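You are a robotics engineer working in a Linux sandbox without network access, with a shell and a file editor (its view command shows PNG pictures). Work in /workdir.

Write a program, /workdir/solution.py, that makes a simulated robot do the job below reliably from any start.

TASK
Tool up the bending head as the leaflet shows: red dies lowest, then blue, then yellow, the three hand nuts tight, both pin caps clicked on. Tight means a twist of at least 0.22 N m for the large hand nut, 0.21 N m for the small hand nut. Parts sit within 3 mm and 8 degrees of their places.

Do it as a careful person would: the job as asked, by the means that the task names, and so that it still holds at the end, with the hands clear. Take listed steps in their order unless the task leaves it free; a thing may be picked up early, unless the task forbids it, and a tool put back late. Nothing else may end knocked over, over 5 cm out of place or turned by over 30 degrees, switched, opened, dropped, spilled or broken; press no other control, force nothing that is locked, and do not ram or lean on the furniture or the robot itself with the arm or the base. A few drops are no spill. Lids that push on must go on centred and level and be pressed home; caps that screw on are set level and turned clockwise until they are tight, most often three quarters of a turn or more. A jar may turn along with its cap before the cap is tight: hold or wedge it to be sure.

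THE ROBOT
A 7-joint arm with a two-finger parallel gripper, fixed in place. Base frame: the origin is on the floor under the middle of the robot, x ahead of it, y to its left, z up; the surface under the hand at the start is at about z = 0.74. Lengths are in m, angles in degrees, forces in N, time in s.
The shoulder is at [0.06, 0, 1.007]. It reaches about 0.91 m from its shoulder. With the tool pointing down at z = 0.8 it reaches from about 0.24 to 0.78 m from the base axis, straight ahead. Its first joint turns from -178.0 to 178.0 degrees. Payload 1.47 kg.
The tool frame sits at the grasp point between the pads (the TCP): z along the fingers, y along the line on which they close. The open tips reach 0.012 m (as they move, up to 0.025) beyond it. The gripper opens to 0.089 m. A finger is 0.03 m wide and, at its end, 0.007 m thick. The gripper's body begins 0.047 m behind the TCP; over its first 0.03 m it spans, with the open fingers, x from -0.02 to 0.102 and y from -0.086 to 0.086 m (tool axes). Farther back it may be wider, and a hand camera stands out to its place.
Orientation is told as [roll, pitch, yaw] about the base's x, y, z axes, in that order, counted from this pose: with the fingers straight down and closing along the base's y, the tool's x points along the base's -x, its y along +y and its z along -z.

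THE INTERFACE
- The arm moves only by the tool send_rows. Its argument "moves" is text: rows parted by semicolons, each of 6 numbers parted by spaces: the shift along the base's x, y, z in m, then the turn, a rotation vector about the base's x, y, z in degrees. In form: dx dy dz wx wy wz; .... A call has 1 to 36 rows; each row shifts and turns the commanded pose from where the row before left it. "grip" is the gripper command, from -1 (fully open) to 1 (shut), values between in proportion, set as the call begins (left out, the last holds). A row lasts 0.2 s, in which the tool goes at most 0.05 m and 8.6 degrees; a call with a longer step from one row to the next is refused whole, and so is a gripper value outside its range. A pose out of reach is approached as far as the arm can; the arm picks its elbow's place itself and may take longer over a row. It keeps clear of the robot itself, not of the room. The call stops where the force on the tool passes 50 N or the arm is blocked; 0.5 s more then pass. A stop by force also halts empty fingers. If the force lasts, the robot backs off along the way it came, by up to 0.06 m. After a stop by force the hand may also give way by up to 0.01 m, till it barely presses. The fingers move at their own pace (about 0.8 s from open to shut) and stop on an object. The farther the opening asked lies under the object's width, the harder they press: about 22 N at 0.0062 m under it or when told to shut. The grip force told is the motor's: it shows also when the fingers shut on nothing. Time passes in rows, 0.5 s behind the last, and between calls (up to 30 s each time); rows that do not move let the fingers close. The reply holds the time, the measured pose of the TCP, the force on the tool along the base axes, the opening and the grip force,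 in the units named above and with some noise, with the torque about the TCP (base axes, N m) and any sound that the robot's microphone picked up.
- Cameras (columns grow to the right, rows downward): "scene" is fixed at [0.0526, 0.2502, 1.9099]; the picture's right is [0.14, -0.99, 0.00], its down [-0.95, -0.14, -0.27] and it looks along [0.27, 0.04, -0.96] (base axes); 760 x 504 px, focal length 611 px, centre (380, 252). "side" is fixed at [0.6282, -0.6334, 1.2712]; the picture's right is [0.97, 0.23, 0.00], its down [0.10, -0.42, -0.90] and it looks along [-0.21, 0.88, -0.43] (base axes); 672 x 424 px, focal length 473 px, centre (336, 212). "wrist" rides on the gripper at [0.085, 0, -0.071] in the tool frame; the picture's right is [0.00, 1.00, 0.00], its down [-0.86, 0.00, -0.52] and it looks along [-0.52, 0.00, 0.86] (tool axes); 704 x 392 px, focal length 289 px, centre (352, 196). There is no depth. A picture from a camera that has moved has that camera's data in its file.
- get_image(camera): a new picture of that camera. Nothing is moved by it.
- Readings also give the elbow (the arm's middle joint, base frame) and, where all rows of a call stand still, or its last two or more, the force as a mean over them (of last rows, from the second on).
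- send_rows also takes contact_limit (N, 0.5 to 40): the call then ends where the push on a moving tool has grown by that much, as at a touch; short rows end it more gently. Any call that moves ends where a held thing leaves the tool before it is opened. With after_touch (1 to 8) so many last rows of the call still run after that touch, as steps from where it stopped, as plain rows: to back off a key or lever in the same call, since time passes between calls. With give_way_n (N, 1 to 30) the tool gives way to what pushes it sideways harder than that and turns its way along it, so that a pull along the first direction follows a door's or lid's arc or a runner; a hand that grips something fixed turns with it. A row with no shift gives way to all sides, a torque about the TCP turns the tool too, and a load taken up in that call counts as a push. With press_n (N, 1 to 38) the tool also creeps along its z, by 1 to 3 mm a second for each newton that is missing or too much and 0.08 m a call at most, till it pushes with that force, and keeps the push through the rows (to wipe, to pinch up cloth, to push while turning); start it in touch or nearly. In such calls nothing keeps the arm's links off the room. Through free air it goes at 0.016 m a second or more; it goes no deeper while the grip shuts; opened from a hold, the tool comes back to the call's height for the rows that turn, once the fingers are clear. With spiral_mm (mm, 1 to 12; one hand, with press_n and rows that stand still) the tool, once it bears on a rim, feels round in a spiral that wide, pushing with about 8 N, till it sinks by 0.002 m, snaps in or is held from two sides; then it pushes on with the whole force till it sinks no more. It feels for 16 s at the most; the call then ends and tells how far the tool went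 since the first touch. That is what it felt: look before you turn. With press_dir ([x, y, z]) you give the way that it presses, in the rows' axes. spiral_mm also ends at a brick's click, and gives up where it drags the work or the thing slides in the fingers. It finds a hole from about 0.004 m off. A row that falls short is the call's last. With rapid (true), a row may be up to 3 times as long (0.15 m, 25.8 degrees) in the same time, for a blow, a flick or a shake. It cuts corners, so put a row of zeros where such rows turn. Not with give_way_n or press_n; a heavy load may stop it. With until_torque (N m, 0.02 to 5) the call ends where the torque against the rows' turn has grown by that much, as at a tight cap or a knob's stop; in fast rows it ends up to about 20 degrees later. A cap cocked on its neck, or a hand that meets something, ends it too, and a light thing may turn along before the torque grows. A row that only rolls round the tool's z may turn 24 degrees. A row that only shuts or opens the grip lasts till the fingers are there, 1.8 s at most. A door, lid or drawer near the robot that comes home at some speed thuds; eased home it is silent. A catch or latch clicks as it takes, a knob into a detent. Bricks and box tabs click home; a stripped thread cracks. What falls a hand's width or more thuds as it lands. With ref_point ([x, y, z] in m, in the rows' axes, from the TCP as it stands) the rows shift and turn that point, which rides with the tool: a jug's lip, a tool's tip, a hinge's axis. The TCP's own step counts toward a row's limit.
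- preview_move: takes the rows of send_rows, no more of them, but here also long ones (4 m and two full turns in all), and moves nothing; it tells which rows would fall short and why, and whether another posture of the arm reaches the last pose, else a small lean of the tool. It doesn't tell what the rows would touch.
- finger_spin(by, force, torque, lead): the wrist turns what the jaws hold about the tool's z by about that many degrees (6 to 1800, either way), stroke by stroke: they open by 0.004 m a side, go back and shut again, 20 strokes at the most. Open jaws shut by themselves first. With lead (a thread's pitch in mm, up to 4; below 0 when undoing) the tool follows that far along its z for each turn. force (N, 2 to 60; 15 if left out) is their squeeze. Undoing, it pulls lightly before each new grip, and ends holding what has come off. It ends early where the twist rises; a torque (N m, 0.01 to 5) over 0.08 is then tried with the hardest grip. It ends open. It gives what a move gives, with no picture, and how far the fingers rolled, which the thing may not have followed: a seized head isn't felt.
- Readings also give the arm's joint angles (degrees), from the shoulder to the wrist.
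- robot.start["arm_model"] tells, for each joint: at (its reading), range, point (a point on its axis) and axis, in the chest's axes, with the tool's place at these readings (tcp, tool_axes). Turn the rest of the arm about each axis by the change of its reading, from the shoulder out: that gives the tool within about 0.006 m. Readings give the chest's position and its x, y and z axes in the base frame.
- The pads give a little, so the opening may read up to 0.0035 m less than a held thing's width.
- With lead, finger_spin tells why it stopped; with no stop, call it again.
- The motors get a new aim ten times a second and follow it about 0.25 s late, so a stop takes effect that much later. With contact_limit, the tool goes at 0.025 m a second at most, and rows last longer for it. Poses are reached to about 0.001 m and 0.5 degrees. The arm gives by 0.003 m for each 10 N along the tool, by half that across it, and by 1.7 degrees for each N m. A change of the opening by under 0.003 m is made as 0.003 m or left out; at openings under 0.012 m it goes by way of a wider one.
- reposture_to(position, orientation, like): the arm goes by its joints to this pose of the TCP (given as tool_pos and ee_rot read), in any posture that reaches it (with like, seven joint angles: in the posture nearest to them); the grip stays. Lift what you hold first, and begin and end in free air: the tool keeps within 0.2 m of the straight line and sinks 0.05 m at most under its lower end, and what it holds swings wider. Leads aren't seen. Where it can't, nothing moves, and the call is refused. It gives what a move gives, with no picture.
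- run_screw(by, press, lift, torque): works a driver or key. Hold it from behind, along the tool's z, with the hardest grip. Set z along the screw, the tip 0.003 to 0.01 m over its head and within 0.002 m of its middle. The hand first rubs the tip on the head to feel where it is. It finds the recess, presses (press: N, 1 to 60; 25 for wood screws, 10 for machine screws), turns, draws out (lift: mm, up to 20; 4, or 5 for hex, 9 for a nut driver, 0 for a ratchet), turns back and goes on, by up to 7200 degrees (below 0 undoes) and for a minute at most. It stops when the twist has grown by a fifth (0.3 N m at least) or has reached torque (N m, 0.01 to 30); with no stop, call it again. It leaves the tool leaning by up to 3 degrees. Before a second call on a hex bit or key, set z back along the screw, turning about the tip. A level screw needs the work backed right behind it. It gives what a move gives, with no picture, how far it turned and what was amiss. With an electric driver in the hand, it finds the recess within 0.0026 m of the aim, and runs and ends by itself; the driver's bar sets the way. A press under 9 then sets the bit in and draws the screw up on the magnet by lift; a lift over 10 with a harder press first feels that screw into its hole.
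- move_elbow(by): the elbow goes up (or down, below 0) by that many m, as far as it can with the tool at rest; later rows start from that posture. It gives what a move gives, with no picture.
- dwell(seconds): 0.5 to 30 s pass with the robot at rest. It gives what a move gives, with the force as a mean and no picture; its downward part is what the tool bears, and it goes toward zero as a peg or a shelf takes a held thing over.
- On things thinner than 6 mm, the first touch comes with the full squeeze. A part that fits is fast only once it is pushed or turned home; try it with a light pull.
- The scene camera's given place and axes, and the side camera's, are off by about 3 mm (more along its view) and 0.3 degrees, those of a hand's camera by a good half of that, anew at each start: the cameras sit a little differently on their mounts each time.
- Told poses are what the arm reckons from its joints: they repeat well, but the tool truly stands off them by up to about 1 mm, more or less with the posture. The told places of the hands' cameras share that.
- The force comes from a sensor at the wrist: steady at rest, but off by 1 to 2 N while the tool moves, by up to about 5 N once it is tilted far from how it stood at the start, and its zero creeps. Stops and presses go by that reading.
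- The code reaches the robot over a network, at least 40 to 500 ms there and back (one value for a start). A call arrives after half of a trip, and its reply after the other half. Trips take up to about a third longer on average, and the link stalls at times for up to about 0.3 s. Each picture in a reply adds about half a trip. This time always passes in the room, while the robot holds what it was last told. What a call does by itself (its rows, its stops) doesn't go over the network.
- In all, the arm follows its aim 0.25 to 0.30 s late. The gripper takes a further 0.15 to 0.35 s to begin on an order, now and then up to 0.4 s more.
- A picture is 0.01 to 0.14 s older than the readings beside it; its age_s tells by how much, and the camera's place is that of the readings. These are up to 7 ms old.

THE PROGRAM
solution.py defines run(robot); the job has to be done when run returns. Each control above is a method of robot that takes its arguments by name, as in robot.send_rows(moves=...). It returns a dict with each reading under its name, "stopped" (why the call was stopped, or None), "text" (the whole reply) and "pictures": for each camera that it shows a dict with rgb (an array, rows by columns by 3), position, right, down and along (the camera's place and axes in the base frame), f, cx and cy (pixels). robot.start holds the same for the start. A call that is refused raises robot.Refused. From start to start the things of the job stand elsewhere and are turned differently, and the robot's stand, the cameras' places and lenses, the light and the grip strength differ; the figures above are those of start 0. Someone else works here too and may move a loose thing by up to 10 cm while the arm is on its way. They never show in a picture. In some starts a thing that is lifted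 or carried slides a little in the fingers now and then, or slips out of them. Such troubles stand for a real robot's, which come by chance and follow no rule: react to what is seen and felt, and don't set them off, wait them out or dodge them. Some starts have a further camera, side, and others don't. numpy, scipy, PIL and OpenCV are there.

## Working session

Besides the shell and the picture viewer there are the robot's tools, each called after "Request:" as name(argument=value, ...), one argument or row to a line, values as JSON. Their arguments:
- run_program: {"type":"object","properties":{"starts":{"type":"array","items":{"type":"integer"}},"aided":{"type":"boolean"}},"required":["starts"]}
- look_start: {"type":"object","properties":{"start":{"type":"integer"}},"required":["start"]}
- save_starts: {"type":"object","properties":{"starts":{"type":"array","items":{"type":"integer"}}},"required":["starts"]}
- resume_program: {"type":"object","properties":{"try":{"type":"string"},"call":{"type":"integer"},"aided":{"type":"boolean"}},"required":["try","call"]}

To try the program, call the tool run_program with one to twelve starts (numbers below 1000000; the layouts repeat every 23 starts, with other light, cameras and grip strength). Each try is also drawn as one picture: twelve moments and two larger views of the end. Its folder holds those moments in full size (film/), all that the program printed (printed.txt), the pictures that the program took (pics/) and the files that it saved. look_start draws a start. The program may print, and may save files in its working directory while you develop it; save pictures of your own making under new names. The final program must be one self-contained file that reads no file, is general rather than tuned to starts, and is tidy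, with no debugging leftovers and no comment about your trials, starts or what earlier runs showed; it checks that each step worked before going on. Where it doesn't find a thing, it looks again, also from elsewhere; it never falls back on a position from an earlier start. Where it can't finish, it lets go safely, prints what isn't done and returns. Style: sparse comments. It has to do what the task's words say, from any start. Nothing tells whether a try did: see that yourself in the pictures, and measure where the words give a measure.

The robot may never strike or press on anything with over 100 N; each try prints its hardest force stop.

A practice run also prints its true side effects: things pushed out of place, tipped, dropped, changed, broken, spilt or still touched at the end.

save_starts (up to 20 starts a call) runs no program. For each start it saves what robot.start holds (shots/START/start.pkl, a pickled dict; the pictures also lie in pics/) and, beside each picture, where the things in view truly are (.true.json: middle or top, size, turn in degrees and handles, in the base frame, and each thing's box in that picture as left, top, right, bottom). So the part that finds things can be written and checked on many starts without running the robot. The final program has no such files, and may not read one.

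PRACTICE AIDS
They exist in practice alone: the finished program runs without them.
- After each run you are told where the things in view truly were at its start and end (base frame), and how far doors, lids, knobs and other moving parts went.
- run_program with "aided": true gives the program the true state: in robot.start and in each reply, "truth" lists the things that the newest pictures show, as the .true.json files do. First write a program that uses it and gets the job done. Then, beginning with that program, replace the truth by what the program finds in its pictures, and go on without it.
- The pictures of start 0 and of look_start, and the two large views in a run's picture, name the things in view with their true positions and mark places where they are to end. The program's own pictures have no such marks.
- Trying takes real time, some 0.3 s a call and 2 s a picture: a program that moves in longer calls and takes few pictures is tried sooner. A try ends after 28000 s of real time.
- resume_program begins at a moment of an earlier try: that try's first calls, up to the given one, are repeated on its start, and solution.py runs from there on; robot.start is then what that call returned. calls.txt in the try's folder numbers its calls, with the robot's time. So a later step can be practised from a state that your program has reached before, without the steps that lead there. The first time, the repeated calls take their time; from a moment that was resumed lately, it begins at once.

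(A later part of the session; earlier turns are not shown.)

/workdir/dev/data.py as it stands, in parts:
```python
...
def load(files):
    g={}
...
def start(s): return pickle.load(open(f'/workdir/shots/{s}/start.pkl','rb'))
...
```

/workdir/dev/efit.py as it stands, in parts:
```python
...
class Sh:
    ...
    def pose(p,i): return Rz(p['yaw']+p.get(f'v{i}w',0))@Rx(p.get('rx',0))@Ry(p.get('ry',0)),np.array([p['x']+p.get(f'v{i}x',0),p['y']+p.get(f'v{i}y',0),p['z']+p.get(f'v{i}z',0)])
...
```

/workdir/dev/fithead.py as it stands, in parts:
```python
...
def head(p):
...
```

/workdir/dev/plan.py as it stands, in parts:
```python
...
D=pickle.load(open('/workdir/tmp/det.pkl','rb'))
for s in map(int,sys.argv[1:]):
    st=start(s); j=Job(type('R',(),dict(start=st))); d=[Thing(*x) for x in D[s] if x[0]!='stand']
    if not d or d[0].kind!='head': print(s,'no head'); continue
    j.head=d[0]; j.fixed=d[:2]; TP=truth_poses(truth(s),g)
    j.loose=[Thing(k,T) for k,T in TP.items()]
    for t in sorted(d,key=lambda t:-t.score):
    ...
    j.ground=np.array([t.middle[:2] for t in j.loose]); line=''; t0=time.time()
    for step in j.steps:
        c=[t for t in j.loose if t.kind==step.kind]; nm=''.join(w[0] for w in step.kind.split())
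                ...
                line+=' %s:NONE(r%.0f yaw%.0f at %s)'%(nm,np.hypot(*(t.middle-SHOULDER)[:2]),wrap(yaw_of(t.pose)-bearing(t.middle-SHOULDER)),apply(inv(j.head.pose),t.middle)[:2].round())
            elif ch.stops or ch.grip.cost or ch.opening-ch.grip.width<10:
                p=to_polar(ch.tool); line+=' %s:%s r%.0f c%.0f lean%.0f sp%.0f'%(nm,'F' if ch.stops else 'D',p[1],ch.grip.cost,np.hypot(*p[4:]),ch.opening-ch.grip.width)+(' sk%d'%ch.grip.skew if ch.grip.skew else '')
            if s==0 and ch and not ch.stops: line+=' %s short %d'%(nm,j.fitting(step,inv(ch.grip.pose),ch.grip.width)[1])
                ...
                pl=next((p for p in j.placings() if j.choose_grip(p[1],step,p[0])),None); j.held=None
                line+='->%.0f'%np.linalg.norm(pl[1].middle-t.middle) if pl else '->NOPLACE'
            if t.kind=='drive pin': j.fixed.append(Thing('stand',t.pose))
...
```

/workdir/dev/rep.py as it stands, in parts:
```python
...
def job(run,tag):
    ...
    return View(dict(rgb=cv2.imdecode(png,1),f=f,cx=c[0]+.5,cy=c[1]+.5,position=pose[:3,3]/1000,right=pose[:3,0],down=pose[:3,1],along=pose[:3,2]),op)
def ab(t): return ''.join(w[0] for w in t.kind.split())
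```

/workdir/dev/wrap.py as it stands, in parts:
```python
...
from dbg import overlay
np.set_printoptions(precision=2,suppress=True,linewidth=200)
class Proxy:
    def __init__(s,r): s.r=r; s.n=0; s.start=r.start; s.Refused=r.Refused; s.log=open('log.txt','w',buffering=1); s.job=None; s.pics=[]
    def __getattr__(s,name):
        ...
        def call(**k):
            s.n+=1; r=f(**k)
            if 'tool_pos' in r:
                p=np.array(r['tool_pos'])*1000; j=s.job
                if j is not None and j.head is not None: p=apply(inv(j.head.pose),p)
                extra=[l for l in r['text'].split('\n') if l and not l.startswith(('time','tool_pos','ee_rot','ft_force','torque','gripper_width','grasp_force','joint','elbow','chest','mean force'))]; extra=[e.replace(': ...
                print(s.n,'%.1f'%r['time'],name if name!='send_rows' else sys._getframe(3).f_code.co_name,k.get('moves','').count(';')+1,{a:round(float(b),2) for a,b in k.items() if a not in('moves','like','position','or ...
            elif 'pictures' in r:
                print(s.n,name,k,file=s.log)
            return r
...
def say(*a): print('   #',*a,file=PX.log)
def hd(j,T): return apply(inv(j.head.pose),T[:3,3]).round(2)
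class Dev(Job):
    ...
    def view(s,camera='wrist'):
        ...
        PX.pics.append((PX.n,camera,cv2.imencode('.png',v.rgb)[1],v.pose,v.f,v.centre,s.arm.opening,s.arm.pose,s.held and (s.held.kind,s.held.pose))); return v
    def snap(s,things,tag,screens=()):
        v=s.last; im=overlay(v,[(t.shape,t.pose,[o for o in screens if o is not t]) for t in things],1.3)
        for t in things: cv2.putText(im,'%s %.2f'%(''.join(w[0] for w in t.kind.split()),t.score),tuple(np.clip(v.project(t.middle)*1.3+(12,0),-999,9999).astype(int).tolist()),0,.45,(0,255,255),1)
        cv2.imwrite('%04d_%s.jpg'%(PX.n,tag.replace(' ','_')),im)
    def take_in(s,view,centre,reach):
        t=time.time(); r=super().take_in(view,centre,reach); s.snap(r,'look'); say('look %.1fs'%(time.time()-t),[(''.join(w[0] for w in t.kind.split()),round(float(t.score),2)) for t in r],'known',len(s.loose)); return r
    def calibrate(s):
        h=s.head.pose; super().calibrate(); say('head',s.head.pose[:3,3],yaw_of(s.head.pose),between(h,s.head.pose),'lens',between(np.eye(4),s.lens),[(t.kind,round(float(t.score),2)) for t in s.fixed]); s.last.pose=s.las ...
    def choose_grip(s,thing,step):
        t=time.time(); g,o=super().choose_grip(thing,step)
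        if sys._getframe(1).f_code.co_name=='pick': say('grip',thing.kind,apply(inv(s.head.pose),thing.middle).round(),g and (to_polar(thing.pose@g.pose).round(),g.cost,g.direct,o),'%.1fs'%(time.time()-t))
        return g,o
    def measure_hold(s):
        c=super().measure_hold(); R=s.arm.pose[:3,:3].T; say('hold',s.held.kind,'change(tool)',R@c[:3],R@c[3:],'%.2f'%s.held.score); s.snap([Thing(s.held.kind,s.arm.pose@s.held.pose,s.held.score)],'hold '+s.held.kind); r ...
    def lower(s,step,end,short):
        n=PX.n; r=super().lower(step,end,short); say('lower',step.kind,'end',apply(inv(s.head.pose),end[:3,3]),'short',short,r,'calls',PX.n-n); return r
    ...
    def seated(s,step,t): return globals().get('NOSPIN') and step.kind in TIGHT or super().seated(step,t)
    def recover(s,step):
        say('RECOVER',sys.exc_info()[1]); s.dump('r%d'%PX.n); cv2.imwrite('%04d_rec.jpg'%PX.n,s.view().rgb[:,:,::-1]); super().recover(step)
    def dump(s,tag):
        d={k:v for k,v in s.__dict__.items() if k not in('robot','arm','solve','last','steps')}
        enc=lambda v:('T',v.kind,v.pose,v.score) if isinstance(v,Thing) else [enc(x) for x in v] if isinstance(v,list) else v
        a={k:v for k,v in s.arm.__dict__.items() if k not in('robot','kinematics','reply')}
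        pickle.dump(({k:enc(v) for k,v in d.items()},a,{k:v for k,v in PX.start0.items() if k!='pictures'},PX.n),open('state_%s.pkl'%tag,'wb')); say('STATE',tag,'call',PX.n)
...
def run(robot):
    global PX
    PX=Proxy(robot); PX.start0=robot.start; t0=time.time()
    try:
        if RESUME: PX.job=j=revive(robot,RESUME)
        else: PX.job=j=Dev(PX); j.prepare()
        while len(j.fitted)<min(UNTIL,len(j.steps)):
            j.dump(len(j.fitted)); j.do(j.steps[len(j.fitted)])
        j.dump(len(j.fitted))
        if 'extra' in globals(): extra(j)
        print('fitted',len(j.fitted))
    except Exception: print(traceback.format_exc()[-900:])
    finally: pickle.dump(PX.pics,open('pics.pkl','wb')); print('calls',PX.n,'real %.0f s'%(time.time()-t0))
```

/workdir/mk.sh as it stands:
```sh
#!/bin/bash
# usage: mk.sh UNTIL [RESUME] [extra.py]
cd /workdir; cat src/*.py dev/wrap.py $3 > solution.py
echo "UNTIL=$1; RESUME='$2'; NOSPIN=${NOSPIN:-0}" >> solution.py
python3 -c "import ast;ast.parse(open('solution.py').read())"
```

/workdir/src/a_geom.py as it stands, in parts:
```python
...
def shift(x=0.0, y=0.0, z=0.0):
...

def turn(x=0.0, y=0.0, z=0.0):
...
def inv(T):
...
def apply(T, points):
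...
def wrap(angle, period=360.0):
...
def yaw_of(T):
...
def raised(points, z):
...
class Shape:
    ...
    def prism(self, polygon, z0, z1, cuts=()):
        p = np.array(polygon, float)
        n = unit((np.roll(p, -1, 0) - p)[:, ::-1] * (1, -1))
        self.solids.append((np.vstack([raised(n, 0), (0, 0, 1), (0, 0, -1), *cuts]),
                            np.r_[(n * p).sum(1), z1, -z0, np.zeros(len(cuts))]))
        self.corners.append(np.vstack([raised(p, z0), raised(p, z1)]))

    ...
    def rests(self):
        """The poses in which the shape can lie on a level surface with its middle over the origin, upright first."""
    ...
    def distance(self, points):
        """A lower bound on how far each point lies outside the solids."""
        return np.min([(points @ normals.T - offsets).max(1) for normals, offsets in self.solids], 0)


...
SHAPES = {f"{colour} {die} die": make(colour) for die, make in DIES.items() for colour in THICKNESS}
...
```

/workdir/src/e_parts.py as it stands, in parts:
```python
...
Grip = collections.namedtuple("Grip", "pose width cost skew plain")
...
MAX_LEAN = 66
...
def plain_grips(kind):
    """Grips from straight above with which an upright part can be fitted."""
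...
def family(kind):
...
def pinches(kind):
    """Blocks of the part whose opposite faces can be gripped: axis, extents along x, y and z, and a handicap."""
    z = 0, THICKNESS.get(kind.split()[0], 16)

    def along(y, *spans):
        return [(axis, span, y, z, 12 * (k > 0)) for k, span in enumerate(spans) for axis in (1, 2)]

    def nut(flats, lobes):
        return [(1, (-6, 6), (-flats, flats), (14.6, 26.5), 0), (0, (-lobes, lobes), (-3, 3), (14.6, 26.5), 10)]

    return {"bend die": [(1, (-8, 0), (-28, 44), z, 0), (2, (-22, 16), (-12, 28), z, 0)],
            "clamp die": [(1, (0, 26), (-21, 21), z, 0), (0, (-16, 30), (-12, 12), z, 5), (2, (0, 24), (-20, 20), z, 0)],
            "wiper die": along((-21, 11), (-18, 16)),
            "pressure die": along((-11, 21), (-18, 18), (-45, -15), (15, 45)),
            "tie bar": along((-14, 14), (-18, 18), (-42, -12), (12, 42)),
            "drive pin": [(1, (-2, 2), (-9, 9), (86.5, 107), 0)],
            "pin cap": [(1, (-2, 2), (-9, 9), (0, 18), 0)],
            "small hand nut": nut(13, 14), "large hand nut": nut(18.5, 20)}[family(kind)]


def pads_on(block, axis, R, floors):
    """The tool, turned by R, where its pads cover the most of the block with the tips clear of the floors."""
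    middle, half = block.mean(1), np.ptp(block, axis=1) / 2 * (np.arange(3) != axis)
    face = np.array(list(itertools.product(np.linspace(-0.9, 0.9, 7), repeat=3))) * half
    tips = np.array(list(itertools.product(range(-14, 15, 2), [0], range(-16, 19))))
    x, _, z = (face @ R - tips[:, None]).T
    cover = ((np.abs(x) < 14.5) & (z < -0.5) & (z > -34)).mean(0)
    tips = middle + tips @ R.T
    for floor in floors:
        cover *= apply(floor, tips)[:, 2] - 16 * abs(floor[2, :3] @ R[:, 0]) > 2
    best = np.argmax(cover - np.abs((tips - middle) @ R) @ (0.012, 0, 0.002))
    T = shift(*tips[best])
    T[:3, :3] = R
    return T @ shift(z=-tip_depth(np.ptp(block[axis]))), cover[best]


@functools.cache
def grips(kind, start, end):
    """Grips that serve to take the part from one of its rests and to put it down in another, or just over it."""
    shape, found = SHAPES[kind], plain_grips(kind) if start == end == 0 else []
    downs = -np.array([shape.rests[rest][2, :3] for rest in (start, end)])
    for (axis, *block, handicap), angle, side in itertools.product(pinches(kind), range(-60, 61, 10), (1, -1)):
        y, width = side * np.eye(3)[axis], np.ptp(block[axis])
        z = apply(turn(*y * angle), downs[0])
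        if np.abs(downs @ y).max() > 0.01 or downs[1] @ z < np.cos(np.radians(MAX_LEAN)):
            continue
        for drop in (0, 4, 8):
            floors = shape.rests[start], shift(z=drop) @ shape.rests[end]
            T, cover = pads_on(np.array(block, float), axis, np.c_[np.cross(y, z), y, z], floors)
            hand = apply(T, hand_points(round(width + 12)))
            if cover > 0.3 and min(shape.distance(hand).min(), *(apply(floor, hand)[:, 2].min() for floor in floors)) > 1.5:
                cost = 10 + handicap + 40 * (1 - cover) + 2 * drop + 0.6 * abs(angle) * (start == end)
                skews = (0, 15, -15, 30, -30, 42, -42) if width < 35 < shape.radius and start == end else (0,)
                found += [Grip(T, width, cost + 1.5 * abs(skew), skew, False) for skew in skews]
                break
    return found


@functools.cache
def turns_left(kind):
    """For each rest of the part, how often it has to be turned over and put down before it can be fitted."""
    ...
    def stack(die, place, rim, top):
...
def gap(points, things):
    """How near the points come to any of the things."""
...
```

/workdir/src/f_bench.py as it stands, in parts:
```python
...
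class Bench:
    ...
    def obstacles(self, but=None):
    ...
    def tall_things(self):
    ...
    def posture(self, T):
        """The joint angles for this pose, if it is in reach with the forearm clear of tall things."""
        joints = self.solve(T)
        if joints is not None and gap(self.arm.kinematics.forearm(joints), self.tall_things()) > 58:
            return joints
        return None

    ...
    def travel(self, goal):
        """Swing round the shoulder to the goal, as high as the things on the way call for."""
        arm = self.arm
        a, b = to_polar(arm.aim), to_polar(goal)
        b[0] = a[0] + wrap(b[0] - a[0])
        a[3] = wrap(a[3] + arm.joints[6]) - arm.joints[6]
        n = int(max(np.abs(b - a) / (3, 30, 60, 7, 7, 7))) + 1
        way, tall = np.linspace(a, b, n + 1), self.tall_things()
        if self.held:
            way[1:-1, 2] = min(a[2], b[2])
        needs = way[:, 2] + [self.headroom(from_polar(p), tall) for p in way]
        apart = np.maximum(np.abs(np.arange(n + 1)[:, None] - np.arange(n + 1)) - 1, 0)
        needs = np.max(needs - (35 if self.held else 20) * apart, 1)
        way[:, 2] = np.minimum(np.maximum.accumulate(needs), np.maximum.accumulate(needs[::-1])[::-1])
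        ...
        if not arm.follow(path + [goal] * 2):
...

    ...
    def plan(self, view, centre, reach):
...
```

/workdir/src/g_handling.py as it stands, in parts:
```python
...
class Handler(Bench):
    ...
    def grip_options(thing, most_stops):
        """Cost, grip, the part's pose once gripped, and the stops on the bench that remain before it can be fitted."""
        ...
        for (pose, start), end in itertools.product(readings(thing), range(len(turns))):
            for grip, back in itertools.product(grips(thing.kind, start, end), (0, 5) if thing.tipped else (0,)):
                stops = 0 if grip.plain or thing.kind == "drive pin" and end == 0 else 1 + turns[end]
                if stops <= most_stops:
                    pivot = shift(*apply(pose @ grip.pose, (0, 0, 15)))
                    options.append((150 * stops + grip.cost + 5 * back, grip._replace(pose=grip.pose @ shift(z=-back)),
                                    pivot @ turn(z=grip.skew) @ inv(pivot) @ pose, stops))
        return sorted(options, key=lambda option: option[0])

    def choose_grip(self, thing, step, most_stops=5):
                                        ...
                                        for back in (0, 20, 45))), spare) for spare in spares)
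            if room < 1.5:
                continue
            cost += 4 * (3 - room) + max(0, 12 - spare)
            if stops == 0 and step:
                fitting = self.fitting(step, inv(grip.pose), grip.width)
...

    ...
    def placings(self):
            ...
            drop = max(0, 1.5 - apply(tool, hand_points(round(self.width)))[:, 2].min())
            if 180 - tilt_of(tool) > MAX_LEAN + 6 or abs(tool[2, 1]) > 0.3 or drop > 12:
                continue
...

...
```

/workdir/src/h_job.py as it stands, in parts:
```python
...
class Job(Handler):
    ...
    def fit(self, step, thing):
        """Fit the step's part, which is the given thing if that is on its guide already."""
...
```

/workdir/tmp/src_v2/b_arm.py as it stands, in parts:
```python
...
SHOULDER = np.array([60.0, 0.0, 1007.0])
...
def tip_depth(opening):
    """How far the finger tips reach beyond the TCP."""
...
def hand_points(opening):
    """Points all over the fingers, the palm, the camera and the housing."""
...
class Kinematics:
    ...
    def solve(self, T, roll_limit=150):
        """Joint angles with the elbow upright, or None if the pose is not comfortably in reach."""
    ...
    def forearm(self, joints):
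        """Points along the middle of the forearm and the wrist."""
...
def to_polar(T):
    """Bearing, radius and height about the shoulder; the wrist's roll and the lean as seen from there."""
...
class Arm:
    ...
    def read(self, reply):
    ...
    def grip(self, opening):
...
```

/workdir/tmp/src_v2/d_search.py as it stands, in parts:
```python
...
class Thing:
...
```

```bash
cd /workdir && python3 - <<'EOF'
s=open('src/e_parts.py').read()
a=s.index('def pads_on'); b=s.index('@functools.cache\ndef turns_left')
new='''def pads_on(block, axis, R, floors):
    """The tool, turned by R, where its pads cover the most of the block with the tips clear of the floors.

    Returns its pose, the share of the faces covered and the width between the pads.
    """
    middle, half = block.mean(1), np.ptp(block, axis=1) / 2
    spans = [(-1, 1) if k == axis else np.linspace(-0.9, 0.9, 7) for k in range(3)]
    faces = np.moveaxis(np.stack(np.meshgrid(*spans, indexing="ij"), -1), axis, 0).reshape(2, -1, 3) * half @ R
    tips = np.array(list(itertools.product(range(-14, 15, 2), [0], range(-16, 19))))
    x, _, z = np.moveaxis(faces - tips[:, None, None], -1, 0)
    covered = (np.abs(x) < 14.5) & (z < -0.5) & (z > -34)
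    cover = covered.mean(2).min(1)
    for floor in floors:
        cover *= apply(floor, middle + tips @ R.T)[:, 2] - np.abs(floor[2, :3] @ R) @ (16, half[axis] + 14, 0) > 2
    best = np.argmax(cover - np.abs(tips) @ (0.012, 0, 0.002))
    across = faces[covered[best], 1] if cover[best] else np.zeros(1)
    T = shift(*middle)
    T[:3, :3] = R
    T = T @ shift(*tips[best]) @ shift(0, (across.min() + across.max()) / 2, -tip_depth(np.ptp(across)))
    return T, cover[best], np.ptp(across)


@functools.cache
def grips(kind, start, end):
    """Grips that serve to take the part from one of its rests and to put it down in another, or just over it."""
    shape, found = SHAPES[kind], plain_grips(kind) if start == end == 0 else []
    downs = -np.array([shape.rests[rest][2, :3] for rest in (start, end)])
    rolls = (0, 9, -9, 18, -18, 26, -26) if start == end == 0 else (0,)
    for (axis, *block, handicap), pitch, roll, side in itertools.product(pinches(kind), range(-60, 61, 10), rolls, (1, -1)):
        y = side * np.eye(3)[axis]
        z = apply(turn(*y * pitch), downs[0])
        if np.abs(downs @ y).max() > 0.01 or downs[1] @ z < np.cos(np.radians(MAX_LEAN)):
            continue
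        for drop in (0,) if start == end else (0, 4, 8):
            floors = shape.rests[start], shift(z=drop) @ shape.rests[end]
            T, cover, width = pads_on(np.array(block, float), axis, np.c_[np.cross(y, z), y, z] @ turn(roll)[:3, :3], floors)
            if cover < 0.28:
                continue
            hand, shut = (apply(T, hand_points(round(width + spare))) for spare in (12, 4))
            if min(shape.distance(shut).min(), *(apply(floor, hand)[:, 2].min() - 1.5 for floor in floors)) > 0:
                cost = 10 + handicap + 40 * (1 - cover) + 2 * drop + 2 * abs(roll) + 0.6 * abs(pitch) * (start == end)
                skews = (0, 15, -15, 30, -30, 42, -42) if width < 35 < shape.radius and start == end and not roll else (0,)
                found += [Grip(T, width, cost + 1.5 * abs(skew), skew, False) for skew in skews]
                break
    return found


'''
s=s[:a]+new+s[b:]
s=s.replace('"bend die": [(1, (-8, 0), (-28, 44), z, 0), (2,','"bend die": [(1, (-8, 0), (-28, 44), z, 0), (0, (-28, 8), (31, 61), z, 60), (2,')
open('src/e_parts.py','w').write(s)
s=open('src/g_handling.py').read()
s=s.replace("abs(tool[2, 1]) > 0.3","abs(tool[2, 1]) > 0.55")
open('src/g_handling.py','w').write(s)
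s=open('dev/plan.py').read()
s=s.replace("    if not d or d[0].kind!='head': print(s,'no head'); continue\n","""    if not d or d[0].kind!='head':
        dd=pickle.load(open('/workdir/runs/%s/state_0.pkl'%{3:'015_start3',5:'019_start5',10:'019_start10'}[s],'rb'))[0]; d=[Thing(*v[1:]) for v in dd['fixed']+dd['loose']]
""").replace("+(' sk%d'%ch.grip.skew if ch.grip.skew else '')","+(' sk%d'%ch.grip.skew if ch.grip.skew else '')+(' roll%.0f'%np.degrees(np.arcsin(ch.tool[2,1])) if abs(ch.tool[2,1])>.05 else '')+(' TAB' if 'bend' in t.kind and ch.grip.width<50 else '')")
s=s.replace("elif ch.stops or ch.grip.cost or ch.opening-ch.grip.width<10:","elif ch.grip.cost>45 or ch.opening-ch.grip.width<10:").replace("line+='->%.0f'%np.linalg.norm(pl[1].middle-t.middle) if pl else '->NOPLACE'","line+='' if pl else ' %s->NOPLACE'%nm")
open('dev/plan.py','w').write(s)
EOF
python3 tmp/t.py | grep -v "^    \[\[" | head -10
(python3 dev/plan.py $(seq 0 11) > tmp/p1.txt 2>&1 & python3 dev/plan.py $(seq 12 22) > tmp/p2.txt 2>&1; wait); cat tmp/p1.txt tmp/p2.txt
```

```text
red bend die [(0, 0, -1), (0, 0, 1), (-1, 0, 0), (0, 1, 0), (0.88, 0.48, 0)] [0, 2, 1, 2, 3] 0.1s
yellow bend die [(0, 0, -1), (0, 0, 1), (-1, 0, 0), (0, 1, 0), (0.88, 0.48, 0)] [0, 2, 1, 2, 3] 0.1s
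red clamp die [(0, 0, -1), (0, 0, 1), (0, 1, 0), (0, -1, 0), (1, 0, 0), (-1, 0, 0)] [0, 2, 1, 1, 1, 1] 0.1s
yellow wiper die [(0, 0, -1), (0, 0, 1), (0, 1, 0), (0, -1, 0), (1, 0, 0), (-1, 1, 0)] [0, 2, 2, 2, 1, 3] 0.1s
yellow pressure die [(0, 0, -1), (0, 0, 1), (0, 1, 0), (0, -1, 0), (1, 0, 0), (-1, 0, 0)] [0, 2, 2, 2, 1, 1] 0.2s
tie bar [(0, 0, -1), (0, 1, 0), (0, -1, 0), (1, 0, 0), (-1, 0, 0)] [0, 2, 2, 1, 1] 0.2s
drive pin [(0, 0, -1), (1, 0, -0.058)] [0, 0] 0.0s
pin cap [(0, 0, -1), (0, 0, 1), (1, 0, 0)] [0, 2, 1] 0.0s
small hand nut [(0, 0, -1), (0, 0, 1), (0, 1, 0), (1, 0, 0)] [0, 2, 1, 1] 0.1s
large hand nut [(0, 0, -1), (0, 0, 1), (0, 1, 0), (1, 0, 0)] [0, 2, 1, 1] 0.1s
0  rbd:D r647 c0 lean0 sp7 rbd short 30 bbd short 4 ybd short 0 dp short 0 rcd short 16 bcd short 0 ycd short 0 rwd short 22 bwd:F r522 c48 lean9 sp7 roll-9 ywd short 0 rpd short 14 bpd short 0 ypd short 0 pc short 0 pc short 0 shn short 0 tb short 0 lhn short 0 12.8s
1  ycd:F r811 c54 lean40 sp12 2.2s
2  rpd:F r814 c45 lean30 sp12 bpd:F r757 c58 lean13 sp12 roll9 pc:F r735 c45 lean9 sp7 roll-9 5.4s
3  2.0s
4  tb:F r828 c103 lean50 sp54 sk-15 lhn:D r424 c0 lean0 sp7 2.6s
5  bpd:F r792 c71 lean30 sp54 sk15 tb:F r716 c53 lean9 sp12 roll9 5.2s
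6  1.8s
7  ypd:F r819 c69 lean40 sp12 1.3s
8  rbd:F r638 c58 lean13 sp7 roll-9 ybd:F r747 c57 lean9 sp12 roll9 rwd:F r576 c44 lean9 sp7 roll-9 bpd:F r774 c55 lean40 sp12 3.2s
9  tb:F r728 c53 lean9 sp12 roll9 lhn:F r424 c64 lean60 sp12 roll-4 19.1s
10  ybd:F r745 c57 lean9 sp12 roll-9 tb:F r767 c56 lean20 sp12 2.8s
11  rcd:F r832 c49 lean40 sp12 2.1s
12  bpd:F r761 c85 lean20 sp54 sk-30 11.7s
13  rwd:F r842 c52 lean40 sp12 tb:F r808 c102 lean30 sp54 sk30 1.7s
14  1.6s
15  4.7s
16  ybd:NONE(r693 yaw123 at [-48. 126.]) rwd:F r763 c54 lean13 sp12 roll9 bwd:NONE(r820 yaw-83 at [168. 206.]) 4.5s
17  ypd:F r804 c103 lean40 sp54 sk-30 1.9s
18  1.7s
19  1.9s
20  rbd:F r588 c76 lean0 sp12 TAB lhn:D r393 c0 lean0 sp7 2.7s
21  bwd:F r610 c58 lean13 sp12 roll-9 bpd:F r775 c78 lean40 sp54 sk-15 2.1s
22  1.7s
```

```bash
cd /workdir && cat > dev/why.py <<'EOF'
import sys; s=int(sys.argv[1]); kind=sys.argv[2]; sys.argv=sys.argv[:1]
src=open('/workdir/dev/plan.py').read().replace('map(int,sys.argv[1:])','[%d]'%s)
exec(src[:src.index('    for step in j.steps')])
for step in j.steps:
    c=[t for t in j.loose if t.kind==step.kind]
    if step.kind==kind: break
    if c: j.loose.remove(c[0])
    j.fitted.append(Thing(step.kind,j.head.pose@step.seat))
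t=c[0]; n=0; print(apply(inv(j.head.pose),t.middle),'shoulder',apply(inv(j.head.pose),SHOULDER),'yaw',yaw_of(inv(j.head.pose)@t.pose),[(o.kind,apply(inv(j.head.pose),o.pose[:3,3]).round(),round(yaw_of(inv(j.head.pose)@o.pose))) for o in j.fixed[1:]])
for cost,gr,part,stops in j.grip_options(t,5):
    T=part@gr.pose; q=j.solve(T)
    if q is not None and n<30:
        n+=1; w=min(88,gr.width+(40 if gr.skew else 7))
        print('  %.0f w%.0f sk%d'%(cost,gr.width,gr.skew),to_polar(T).round()[3:],'fore %.0f'%gap(j.arm.kinematics.forearm(q),j.tall_things()),j.posture(shift(z=LIFT)@T) is not None,[(o.kind,round(float(min(gap(apply(T@shift(z=-b),hand_points(round(w))),[o]) for b in (0,20,45))),1)) for o in j.obstacles(t) if min(gap(apply(T@shift(z=-b),hand_points(round(w))),[o]) for b in (0,20,45))<2])
EOF
python3 dev/why.py 16 "yellow bend die"; python3 dev/why.py 16 "blue wiper die"; python3 dev/why.py 9 "large hand nut" | head -12; ls shots/16/ shots/16/pics
```

```text
[-48.09 125.58  11.  ] shoulder [-112.01 -564.03  267.  ] yaw -151.9739682457385 [('leaflet', array([-103.,  226.,    0.]), -1)]
  0 w72 sk0 [124.   0.  -0.] fore 94 True [('head', -1.8), ('blue bend die', 0.6)]
  0 w72 sk0 [-56.  -0.   0.] fore 94 True [('head', -1.8), ('blue bend die', 0.6)]
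  166 w72 sk0 [-56.   0.   0.] fore 94 True [('head', -3.4), ('blue bend die', 0.6)]
  166 w72 sk0 [124.   0.   0.] fore 94 True [('head', -3.4), ('blue bend die', 0.6)]
  174 w72 sk0 [-57.   8.   6.] fore 98 True [('head', -2.1)]
  174 w72 sk0 [124.  -8.  -6.] fore 94 True [('head', -4.1), ('blue bend die', -1.9)]
  174 w72 sk0 [-56.  -8.  -6.] fore 94 True [('head', -4.1), ('blue bend die', -1.9)]
  174 w72 sk0 [123.   8.   6.] fore 99 True [('head', -2.1)]
  183 w72 sk0 [124. -17. -11.] fore 88 True [('head', -4.2), ('blue bend die', -1.8)]
  183 w72 sk0 [-56. -17. -11.] fore 88 True [('head', -4.2), ('blue bend die', -1.8)]
  189 w72 sk0 [124. -25. -17.] fore 78 True [('head', -4.7), ('blue bend die', -1.4)]
  189 w72 sk0 [-56. -25. -17.] fore 78 True [('head', -4.7), ('blue bend die', -1.4)]
  195 w72 sk0 [123. -33. -22.] fore 65 True [('head', -7.7), ('blue bend die', 1.3), ('pin cap', 1.1)]
  195 w72 sk0 [-57. -33. -22.] fore 65 True [('head', -7.7), ('blue bend die', 1.3)]
  202 w72 sk0 [-57. -42. -27.] fore 56 True [('head', -9.6)]
  207 w73 sk0 [-56.   5.  -7.] fore 75 True [('head', -5.5), ('red bend die', -1.4), ('blue bend die', -5.3)]
  207 w73 sk0 [124.   5.  -7.] fore 75 True [('head', -5.5), ('red bend die', -1.4), ('blue bend die', -5.3)]
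  207 w72 sk0 [-57. -50. -33.] fore 77 True [('head', -9.4)]
  226 w36 sk0 [-144.    0.    0.] fore 81 True [('head', -3.6), ('blue bend die', -4.8)]
  226 w36 sk0 [36.  0.  0.] fore 81 True [('head', -3.6)]
  237 w73 sk0 [-52. -36. -36.] fore 52 True [('head', -9.4), ('red bend die', -2.2), ('blue bend die', -3.0)]
  237 w73 sk0 [-61. -47. -19.] fore 72 True [('head', -9.6)]
  237 w36 sk0 [-144.    6.   -8.] fore 75 True [('head', -3.9), ('red bend die', 1.8), ('blue bend die', -12.9)]
  237 w36 sk0 [36. -6.  8.] fore 97 True [('head', -2.8)]
  237 w36 sk0 [-144.   -6.    8.] fore 97 True [('head', -2.8)]
  237 w36 sk0 [36.  6. -8.] fore 75 True [('head', -3.9), ('blue bend die', 1.9)]
  238 w73 sk0 [-51. -44. -42.] fore 53 True [('head', -9.6), ('red bend die', 0.6)]
  238 w73 sk0 [-62. -56. -24.] fore 91 True [('head', -9.6)]
  248 w36 sk0 [-144.   12.  -16.] fore 66 True [('head', -4.1), ('red bend die', -10.2), ('blue bend die', -12.8)]
  248 w36 sk0 [ 36.  12. -16.] fore 66 True [('head', -4.7), ('red bend die', 0.6), ('blue bend die', -9.4)]
[168.36 206.13  13.  ] shoulder [-112.01 -564.03  267.  ] yaw -12.97396824573851 [('leaflet', array([-103.,  226.,    0.]), -1)]
  267 w32 sk42 [139. -26. -30.] fore 42 True []
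  267 w32 sk42 [-41. -26. -30.] fore 42 True []
  274 w32 sk42 [-41. -33. -38.] fore 34 False []
  278 w32 sk42 [-40. -39. -46.] fore 29 False []
[  81.71 -120.12   13.25] shoulder [  93.67 -552.9   267.  ] yaw 77.8975258296554 [('leaflet', array([-31., 247.,   0.]), 12)]
  0 w37 sk0 [-14.  -0.   0.] fore 100 True [('head', -3.1), ('yellow wiper die', -3.3), ('blue pressure die', -5.7), ('yellow pressure die', -9.6), ('pin cap', -7.6)]
  0 w37 sk0 [46. -0. -0.] fore 100 True [('head', -10.1), ('blue pressure die', -6.0), ('yellow pressure die', -9.6), ('pin cap', -5.6), ('pin cap', -7.0)]
  0 w37 sk0 [-134.    0.    0.] fore 100 True [('head', -10.1), ('blue pressure die', -2.9), ('yellow pressure die', -2.9), ('pin cap', -2.3)]
  0 w37 sk0 [106.   0.  -0.] fore 100 True [('head', -15.7), ('red pressure die', -7.8), ('blue pressure die', -11.7), ('yellow pressure die', -10.1), ('pin cap', -3.9)]
  0 w37 sk0 [-74.  -0.   0.] fore 100 True [('head', -15.7), ('red pressure die', -7.8), ('blue pressure die', -11.7), ('yellow pressure die', -10.1), ('pin cap', -3.9)]
  0 w37 sk0 [-14.  -0.   0.] fore 100 True [('head', -3.1), ('yellow wiper die', -3.3), ('blue pressure die', -5.7), ('yellow pressure die', -9.6), ('pin cap', -7.6)]
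  0 w37 sk0 [-134.    0.    0.] fore 100 True [('head', -10.1), ('blue pressure die', -2.9), ('yellow pressure die', -2.9), ('pin cap', -2.3)]
  0 w37 sk0 [46. -0. -0.] fore 100 True [('head', -10.1), ('blue pressure die', -6.0), ('yellow pressure die', -9.6), ('pin cap', -5.6), ('pin cap', -7.0)]
  0 w37 sk0 [-74.  -0.   0.] fore 100 True [('head', -15.7), ('red pressure die', -7.8), ('blue pressure die', -11.7), ('yellow pressure die', -10.1), ('pin cap', -3.9)]
  0 w37 sk0 [106.   0.  -0.] fore 100 True [('head', -15.7), ('red pressure die', -7.8), ('blue pressure die', -11.7), ('yellow pressure die', -10.1), ('pin cap', -3.9)]
  160 w37 sk0 [-14.   0.   0.] fore 100 True [('head', -3.1), ('yellow wiper die', -3.3), ('blue pressure die', -5.7), ('yellow pressure die', -8.6), ('pin cap', -6.6)]
shots/16/:
pics
start.pkl

shots/16/pics:
000_scene.json
000_scene.png
000_scene.true.json
000_side.json
000_side.png
000_side.true.json
000_wrist.json
000_wrist.png
000_wrist.true.json
```

```bash
cd /workdir && python3 - <<'EOF'
s=open('src/e_parts.py').read()
a=s.index('@functools.cache\ndef grips'); b=s.index('@functools.cache\ndef turns_left')
new='''@functools.cache
def grips(kind, start, end):
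    """Grips that serve to take the part from one of its rests and to put it down in another, or just over it."""
    shape, found = SHAPES[kind], plain_grips(kind) if start == end == 0 else []
    downs = -np.array([shape.rests[rest][2, :3] for rest in (start, end)])
    rolls = (0, 9, -9, 18, -18, 26, -26) if start == end == 0 else (0,)
    for (axis, *block, handicap), pitch, roll, side in itertools.product(pinches(kind), range(-60, 61, 10), rolls, (1, -1)):
        y = side * np.eye(3)[axis]
        z = apply(turn(*y * pitch), downs[0])
        if np.abs(downs @ y).max() > 0.01 or downs[1] @ z < np.cos(np.radians(MAX_LEAN)):
            continue
        for ledge, drop in ((0, 0), (8.5, 0)) if start == end else itertools.product((0, 6), (0, 4, 8)):
            floors = shift(z=-ledge) @ shape.rests[start], shift(z=drop) @ shape.rests[end]
            T, cover, width = pads_on(np.array(block, float), axis, np.c_[np.cross(y, z), y, z] @ turn(roll)[:3, :3], floors)
            if cover < 0.28 or any(np.allclose(T, grip.pose) for grip in found[-7:]):
                continue
            hand, shut = (apply(T, hand_points(round(width + spare))) for spare in (12, 4))
            if min(shape.distance(shut).min(), *(apply(floor, hand)[:, 2].min() - 1.5 for floor in floors)) > 0:
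                cost = 10 + handicap + 40 * (1 - cover) + 2 * (drop + abs(roll)) + 0.6 * abs(pitch) * (start == end)
                skews = (0, 15, -15, 30, -30, 45, -45) if width < 35 < shape.radius and start == end and not roll else (0,)
                found += [Grip(T, width, cost + 1.5 * abs(skew), skew, False) for skew in skews]
    return found


'''
s=s[:a]+new+s[b:]
open('src/e_parts.py','w').write(s)
s=open('src/g_handling.py').read()
s=s.replace('''            for grip, back in itertools.product(grips(thing.kind, start, end), (0, 5) if thing.tipped else (0,)):
''','''            for grip in grips(thing.kind, start, end):
''').replace('''(150 * stops + grip.cost + 5 * back, grip._replace(pose=grip.pose @ shift(z=-back)),
                                    pivot @ turn(z=grip.skew) @ inv(pivot) @ pose, stops))''','''(150 * stops + grip.cost, grip, pivot @ turn(z=grip.skew) @ inv(pivot) @ pose, stops))''')
s=s.replace('''            if room < 1.5:
                continue
            cost += 4 * (3 - room) + max(0, 12 - spare)
''','''            if room < 0.3:
                continue
            cost += 4 * (3 - room) + 200 * (room < 1.5) + max(0, 12 - spare)
''')
open('src/g_handling.py','w').write(s)
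s=open('src/a_geom.py').read()
s=s.replace('''        return np.min([(points @ normals.T - offsets).max(1) for normals, offsets in self.solids], 0)
''','''        least = np.inf
        for normals, offsets in self.solids:
            beyond = points @ normals.T - offsets
            across, up = beyond[:, 2:][:, normals[2:, 2] == 0].max(1), beyond[:, :2].max(1)
            least = np.minimum(least, np.where((across > 0) & (up > 0), np.maximum(np.hypot(across, up), beyond[:, -1]),
                                               beyond.max(1)))
        return least
''')
s=s.replace('''np.vstack([raised(n, 0), (0, 0, 1), (0, 0, -1), *cuts]),
                            np.r_[(n * p).sum(1), z1, -z0, np.zeros(len(cuts))]))''','''np.vstack([(0, 0, 1), (0, 0, -1), raised(n, 0), *cuts]),
                            np.r_[z1, -z0, (n * p).sum(1), np.zeros(len(cuts))]))''')
s=s.replace("beyond[:, 2:][:, normals[2:, 2] == 0].max(1)","beyond[:, normals[:, 2] == 0].max(1)")
open('src/a_geom.py','w').write(s)
s=open('src/f_bench.py').read()
s=s.replace("self.tall_things()) > 58","self.tall_things()) > 56")
open('src/f_bench.py','w').write(s)
EOF
python3 dev/plan.py 16 9 8 20;python3 dev/why.py 16 "yellow bend die" | head -12; python3 dev/why.py 16 "blue wiper die"
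```

```text
16  ybd:F r671 c103 lean10 sp12 TAB rwd:F r763 c54 lean13 sp12 roll9 bwd:NONE(r820 yaw-83 at [168. 206.]) 32.0s
9  tb:F r728 c53 lean9 sp12 roll9 lhn:F r424 c64 lean60 sp12 roll-4 43.5s
8  rbd:F r638 c58 lean13 sp7 roll-9 ybd:F r747 c57 lean9 sp12 roll9 rwd:F r582 c39 lean10 sp7 bpd:F r774 c55 lean40 sp12 6.2s
20  rbd:F r588 c76 lean0 sp12 TAB lhn:D r393 c0 lean0 sp7 4.9s
[-48.09 125.58  11.  ] shoulder [-112.01 -564.03  267.  ] yaw -151.9739682457385 [('leaflet', array([-103.,  226.,    0.]), -1)]
  0 w72 sk0 [124.   0.  -0.] fore 100 True [('head', -1.8), ('blue bend die', 0.6)]
  0 w72 sk0 [-56.  -0.   0.] fore 100 True [('head', -1.8), ('blue bend die', 0.6)]
  166 w72 sk0 [-56.   0.   0.] fore 100 True [('head', -3.4), ('blue bend die', 0.6)]
  166 w72 sk0 [124.   0.   0.] fore 100 True [('head', -3.4), ('blue bend die', 0.6)]
  174 w72 sk0 [-57.   8.   6.] fore 100 True [('head', -2.1)]
  174 w72 sk0 [124.  -8.  -6.] fore 98 True [('head', -4.1), ('blue bend die', -1.9)]
  174 w72 sk0 [-56.  -8.  -6.] fore 98 True [('head', -4.1), ('blue bend die', -1.9)]
  174 w72 sk0 [123.   8.   6.] fore 100 True [('head', -2.1)]
  183 w72 sk0 [-56.   0.   0.] fore 100 True [('head', -1.7), ('blue bend die', 0.6)]
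  183 w72 sk0 [124.   0.   0.] fore 100 True [('head', -1.7), ('blue bend die', 0.6)]
  183 w72 sk0 [124. -17. -11.] fore 88 True [('head', -4.2), ('blue bend die', -1.8)]
[168.36 206.13  13.  ] shoulder [-112.01 -564.03  267.  ] yaw -12.97396824573851 [('leaflet', array([-103.,  226.,    0.]), -1)]
  271 w32 sk45 [143. -24. -32.] fore 48 True []
  271 w32 sk45 [-37. -24. -32.] fore 48 True []
  279 w32 sk45 [-38. -31. -40.] fore 33 True []
  282 w32 sk45 [-37. -36. -48.] fore 26 False [('yellow bend die', -1.2)]
```

```bash
cd /workdir && python3 - <<'EOF'
s=open('src/e_parts.py').read()
s=s.replace('"wiper die": along((-21, 11), (-18, 16)),','"wiper die": [*along((-21, 11), (-18, 16)), (0, (-50, 21), (-21, -9), z, 90)],')
open('src/e_parts.py','w').write(s)
EOF
cat > tmp/t2.py <<'EOF'
import sys; sys.path.insert(0,'/workdir/dev')
from rep import *
j=job('019_start9',0)
print([(ab(t),apply(inv(j.head.pose),t.middle).round()[:2].tolist()) for t in j.loose if 'nut' in t.kind or 'cap' in t.kind])
for k in ('red wiper die',): print(turns_left(k))
EOF
python3 tmp/t2.py; python3 -m cProfile -s tottime dev/plan.py 16 | head -16
```

```text
[('shn', [-56.0, 148.0]), ('lhn', [-28.0, -149.0]), ('pc', [192.0, 49.0]), ('pc', [-82.0, -134.0]), ('lhn', [81.0, -125.0])]
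[0, 2, 1, 2, 1, 2]
16  ybd:F r671 c103 lean10 sp12 TAB rwd:F r763 c54 lean13 sp12 roll9 bwd:F r807 c130 lean30 sp12 38.9s
         15901960 function calls (15887293 primitive calls) in 39.344 seconds

   Ordered by: internal time

   ncalls  tottime  percall  cumtime  percall filename:lineno(function)
    21600   12.868    0.001   19.504    0.001 all:951(pads_on)
   775227    8.023    0.000    8.023    0.000 {method 'reduce' of 'numpy.ufunc' objects}
    23920    3.016    0.000    9.304    0.000 all:218(distance)
   361141    2.092    0.000    2.092    0.000 {built-in method numpy.array}
   228687    1.571    0.000    1.620    0.000 all:46(apply)
     3299    1.093    0.000    6.469    0.002 all:1041(gap)
    68599    0.831    0.000    1.813    0.000 numeric.py:2373(isclose)
   111898    0.596    0.000    0.596    0.000 {Rodrigues}
      207    0.551    0.003   29.937    0.145 all:973(grips)
   246212    0.435    0.000    0.682    0.000 numeric.py:1420(normalize_axis_tuple)
```

```bash
cd /workdir && python3 - <<'EOF'
s=open('src/e_parts.py').read()
a=s.index('    for (axis, *block, handicap), pitch, roll, side in'); b=s.index('@functools.cache\ndef turns_left')
new='''    for (axis, *block, handicap), pitch, roll in itertools.product(pinches(kind), range(-60, 61, 10), rolls):
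        y = np.eye(3)[axis]
        z, last = apply(turn(*y * pitch), downs[0]), np.eye(4)
        if np.abs(downs @ y).max() > 0.01 or downs[1] @ z < np.cos(np.radians(MAX_LEAN)):
            continue
        for ledge, drop in ((0, 0), (8.5, 0)) if start == end else itertools.product((0, 6), (0, 4, 8)):
            floors = shift(z=-ledge) @ shape.rests[start], shift(z=drop) @ shape.rests[end]
            T, cover, width = pads_on(np.array(block, float), axis, np.c_[np.cross(y, z), y, z] @ turn(roll)[:3, :3], floors)
            if cover < 0.28 or (T == last).all():
                continue
            cost, last = 10 + handicap + 40 * (1 - cover) + 2 * (drop + abs(roll)) + 0.6 * abs(pitch) * (start == end), T
            skews = (0, 15, -15, 30, -30, 45, -45) if width < 35 < shape.radius and start == end and not roll else (0,)
            for pose in (T, T @ turn(z=180)):
                hand = apply(pose, hand_points(round(width + 4)))
                if shape.distance(hand).min() > 0 and min(apply(floor, hand)[:, 2].min() for floor in floors) > 1:
                    found += [Grip(pose, width, cost + 1.5 * abs(skew), skew, False) for skew in skews]
    return found


'''
s=s[:a]+new+s[b:]
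s=s.replace("tips = np.array(list(itertools.product(range(-14, 15, 2), [0], range(-16, 19))))","tips = np.mgrid[-14:15:2, 0:1, -16:19].reshape(3, -1).T")
open('src/e_parts.py','w').write(s)

s=open('dev/wrap.py').read()
s=s.replace('''            s.n+=1; r=f(**k)
''','''            j=s.job
            if name=='send_rows' and DROP and j is not None and j.held and not j.arm.lost and sys._getframe(3).f_code.co_name=='travel' and s.drops<DROP and sys._getframe(5).f_code.co_name in('bring','set_down') and k['moves'].count(';')>6 and s.rng.random()<DROPP.get(family(j.held.kind),DROPP.get('other',0)):
                rows=k['moves'].split(';'); c=int(s.rng.integers(1,max(2,min(len(rows)-4,DROPROWS)))); s.drops+=1
                f(moves=';'.join(rows[:c])); f(moves=';'.join(rows[c:c+3]),grip=1-2*(j.width+8)/88.7); r=f(moves='0 0 0 0 0 0',grip=1); s.n+=3
                r['stopped']='a held thing left the tool'; say('INJECT',j.held.kind,apply(inv(j.head.pose),np.array(r['tool_pos'])*1000).round())
            else: s.n+=1; r=f(**k)
''').replace("s.job=None; s.pics=[]","s.job=None; s.pics=[]; s.drops=0; s.rng=np.random.default_rng(int(r.start['pictures']['wrist']['rgb'].sum())+SEED)")
a=s.index("    def take_in"); b=s.index("    def calibrate")
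s=s[:a]+'''    def take_in(s,plan):
        t=time.time(); r=super().take_in(plan); s.snap(r,'look'); say('look %.1fs'%(time.time()-t),[(ab(t),round(float(t.score),2)) for t in r],'known',len(s.loose)); return r
    def suspects(s,kind,plan,seen):
        t=time.time(); r=super().suspects(kind,plan,seen); say('suspects',kind,[apply(inv(s.head.pose),p).round().tolist() for p in r],'%.1fs'%(time.time()-t)); return r
    def examine(s,kind,place):
        t0=time.time(); t=super().examine(kind,place); say('examine',kind,t and (apply(inv(s.head.pose),t.middle).round(),'down',-t.pose[2,:3],'%.2f'%t.score,t.tipped),'%.1fs'%(time.time()-t0))
        s.snap([t] if t else [],'exam '+kind,whole=True); return t
    def grasp(s,thing,c):
        say('grip',thing.kind,apply(inv(s.head.pose),thing.middle).round(),to_polar(c.tool).round(),'cost %.0f w %.0f skew %d stops %s open %.0f'%(c.grip.cost,c.grip.width,c.grip.skew,c.stops,c.opening)); super().grasp(thing,c)
    def set_down(s,step):
        t=time.time(); super().set_down(step); th=s.loose[-1]; say('setdown',th.kind,apply(inv(s.head.pose),th.middle).round(),'down',-th.pose[2,:3],'%.0fs'%(time.time()-t))
'''+s[b:]
a=s.index("    def choose_grip"); b=s.index("    def lower")
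s=s[:a]+'''    def measure_hold(s):
        c=super().measure_hold(); R=s.arm.pose[:3,:3].T; say('hold',s.held.kind,'change(tool)',c is not None and (R@c[:3],R@c[3:]),'%.2f'%s.held.score); s.snap([Thing(s.held.kind,s.arm.pose@s.held.pose,s.held.score)],'hold '+s.held.kind); return c
'''+s[b:]
s=s.replace("def snap(s,things,tag,screens=()):","def snap(s,things,tag,screens=(),whole=False):").replace("[(t.shape,t.pose,[o for o","[(t.shape.whole if whole else t.shape,t.pose,[o for o")
s=s.replace("def hd(j,T)","def ab(t): return ''.join(w[0] for w in t.kind.split())\ndef hd(j,T)")
a=s.index("    def recover"); b=s.index("    def dump")
s=s[:a]+'''    def fit(s,step,thing):
        try: super().fit(step,thing)
        except Setback as e:
            say('SETBACK',e); s.dump('r%d'%PX.n); cv2.imwrite('%04d_rec.jpg'%PX.n,s.view().rgb[:,:,::-1]); raise
'''+s[b:]
s=s.replace("('T',v.kind,v.pose,v.score)","('T',v.kind,v.pose,v.score,v.tipped)").replace("'last','steps')","'last','steps','travel')")
s=s.replace("        while len(j.fitted)<min","        if 'before' in globals(): before(j)\n        while len(j.fitted)<min")
s=s.replace("np.set_printoptions(","DROP=0; DROPP={}; DROPROWS=12; SEED=0\nnp.set_printoptions(")
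open('dev/wrap.py','w').write(s)
EOF
time python3 dev/plan.py 16 9; ./mk.sh 19
```

```text
16  ybd:F r671 c103 lean10 sp12 TAB rwd:F r763 c54 lean13 sp12 roll9 bwd:F r807 c130 lean30 sp12 18.4s
9  tb:F r729 c53 lean9 sp12 roll9 lhn:F r424 c64 lean60 sp12 roll-4 48.5s
real	1m7.283s
user	1m7.355s
sys	0m0.071s
```

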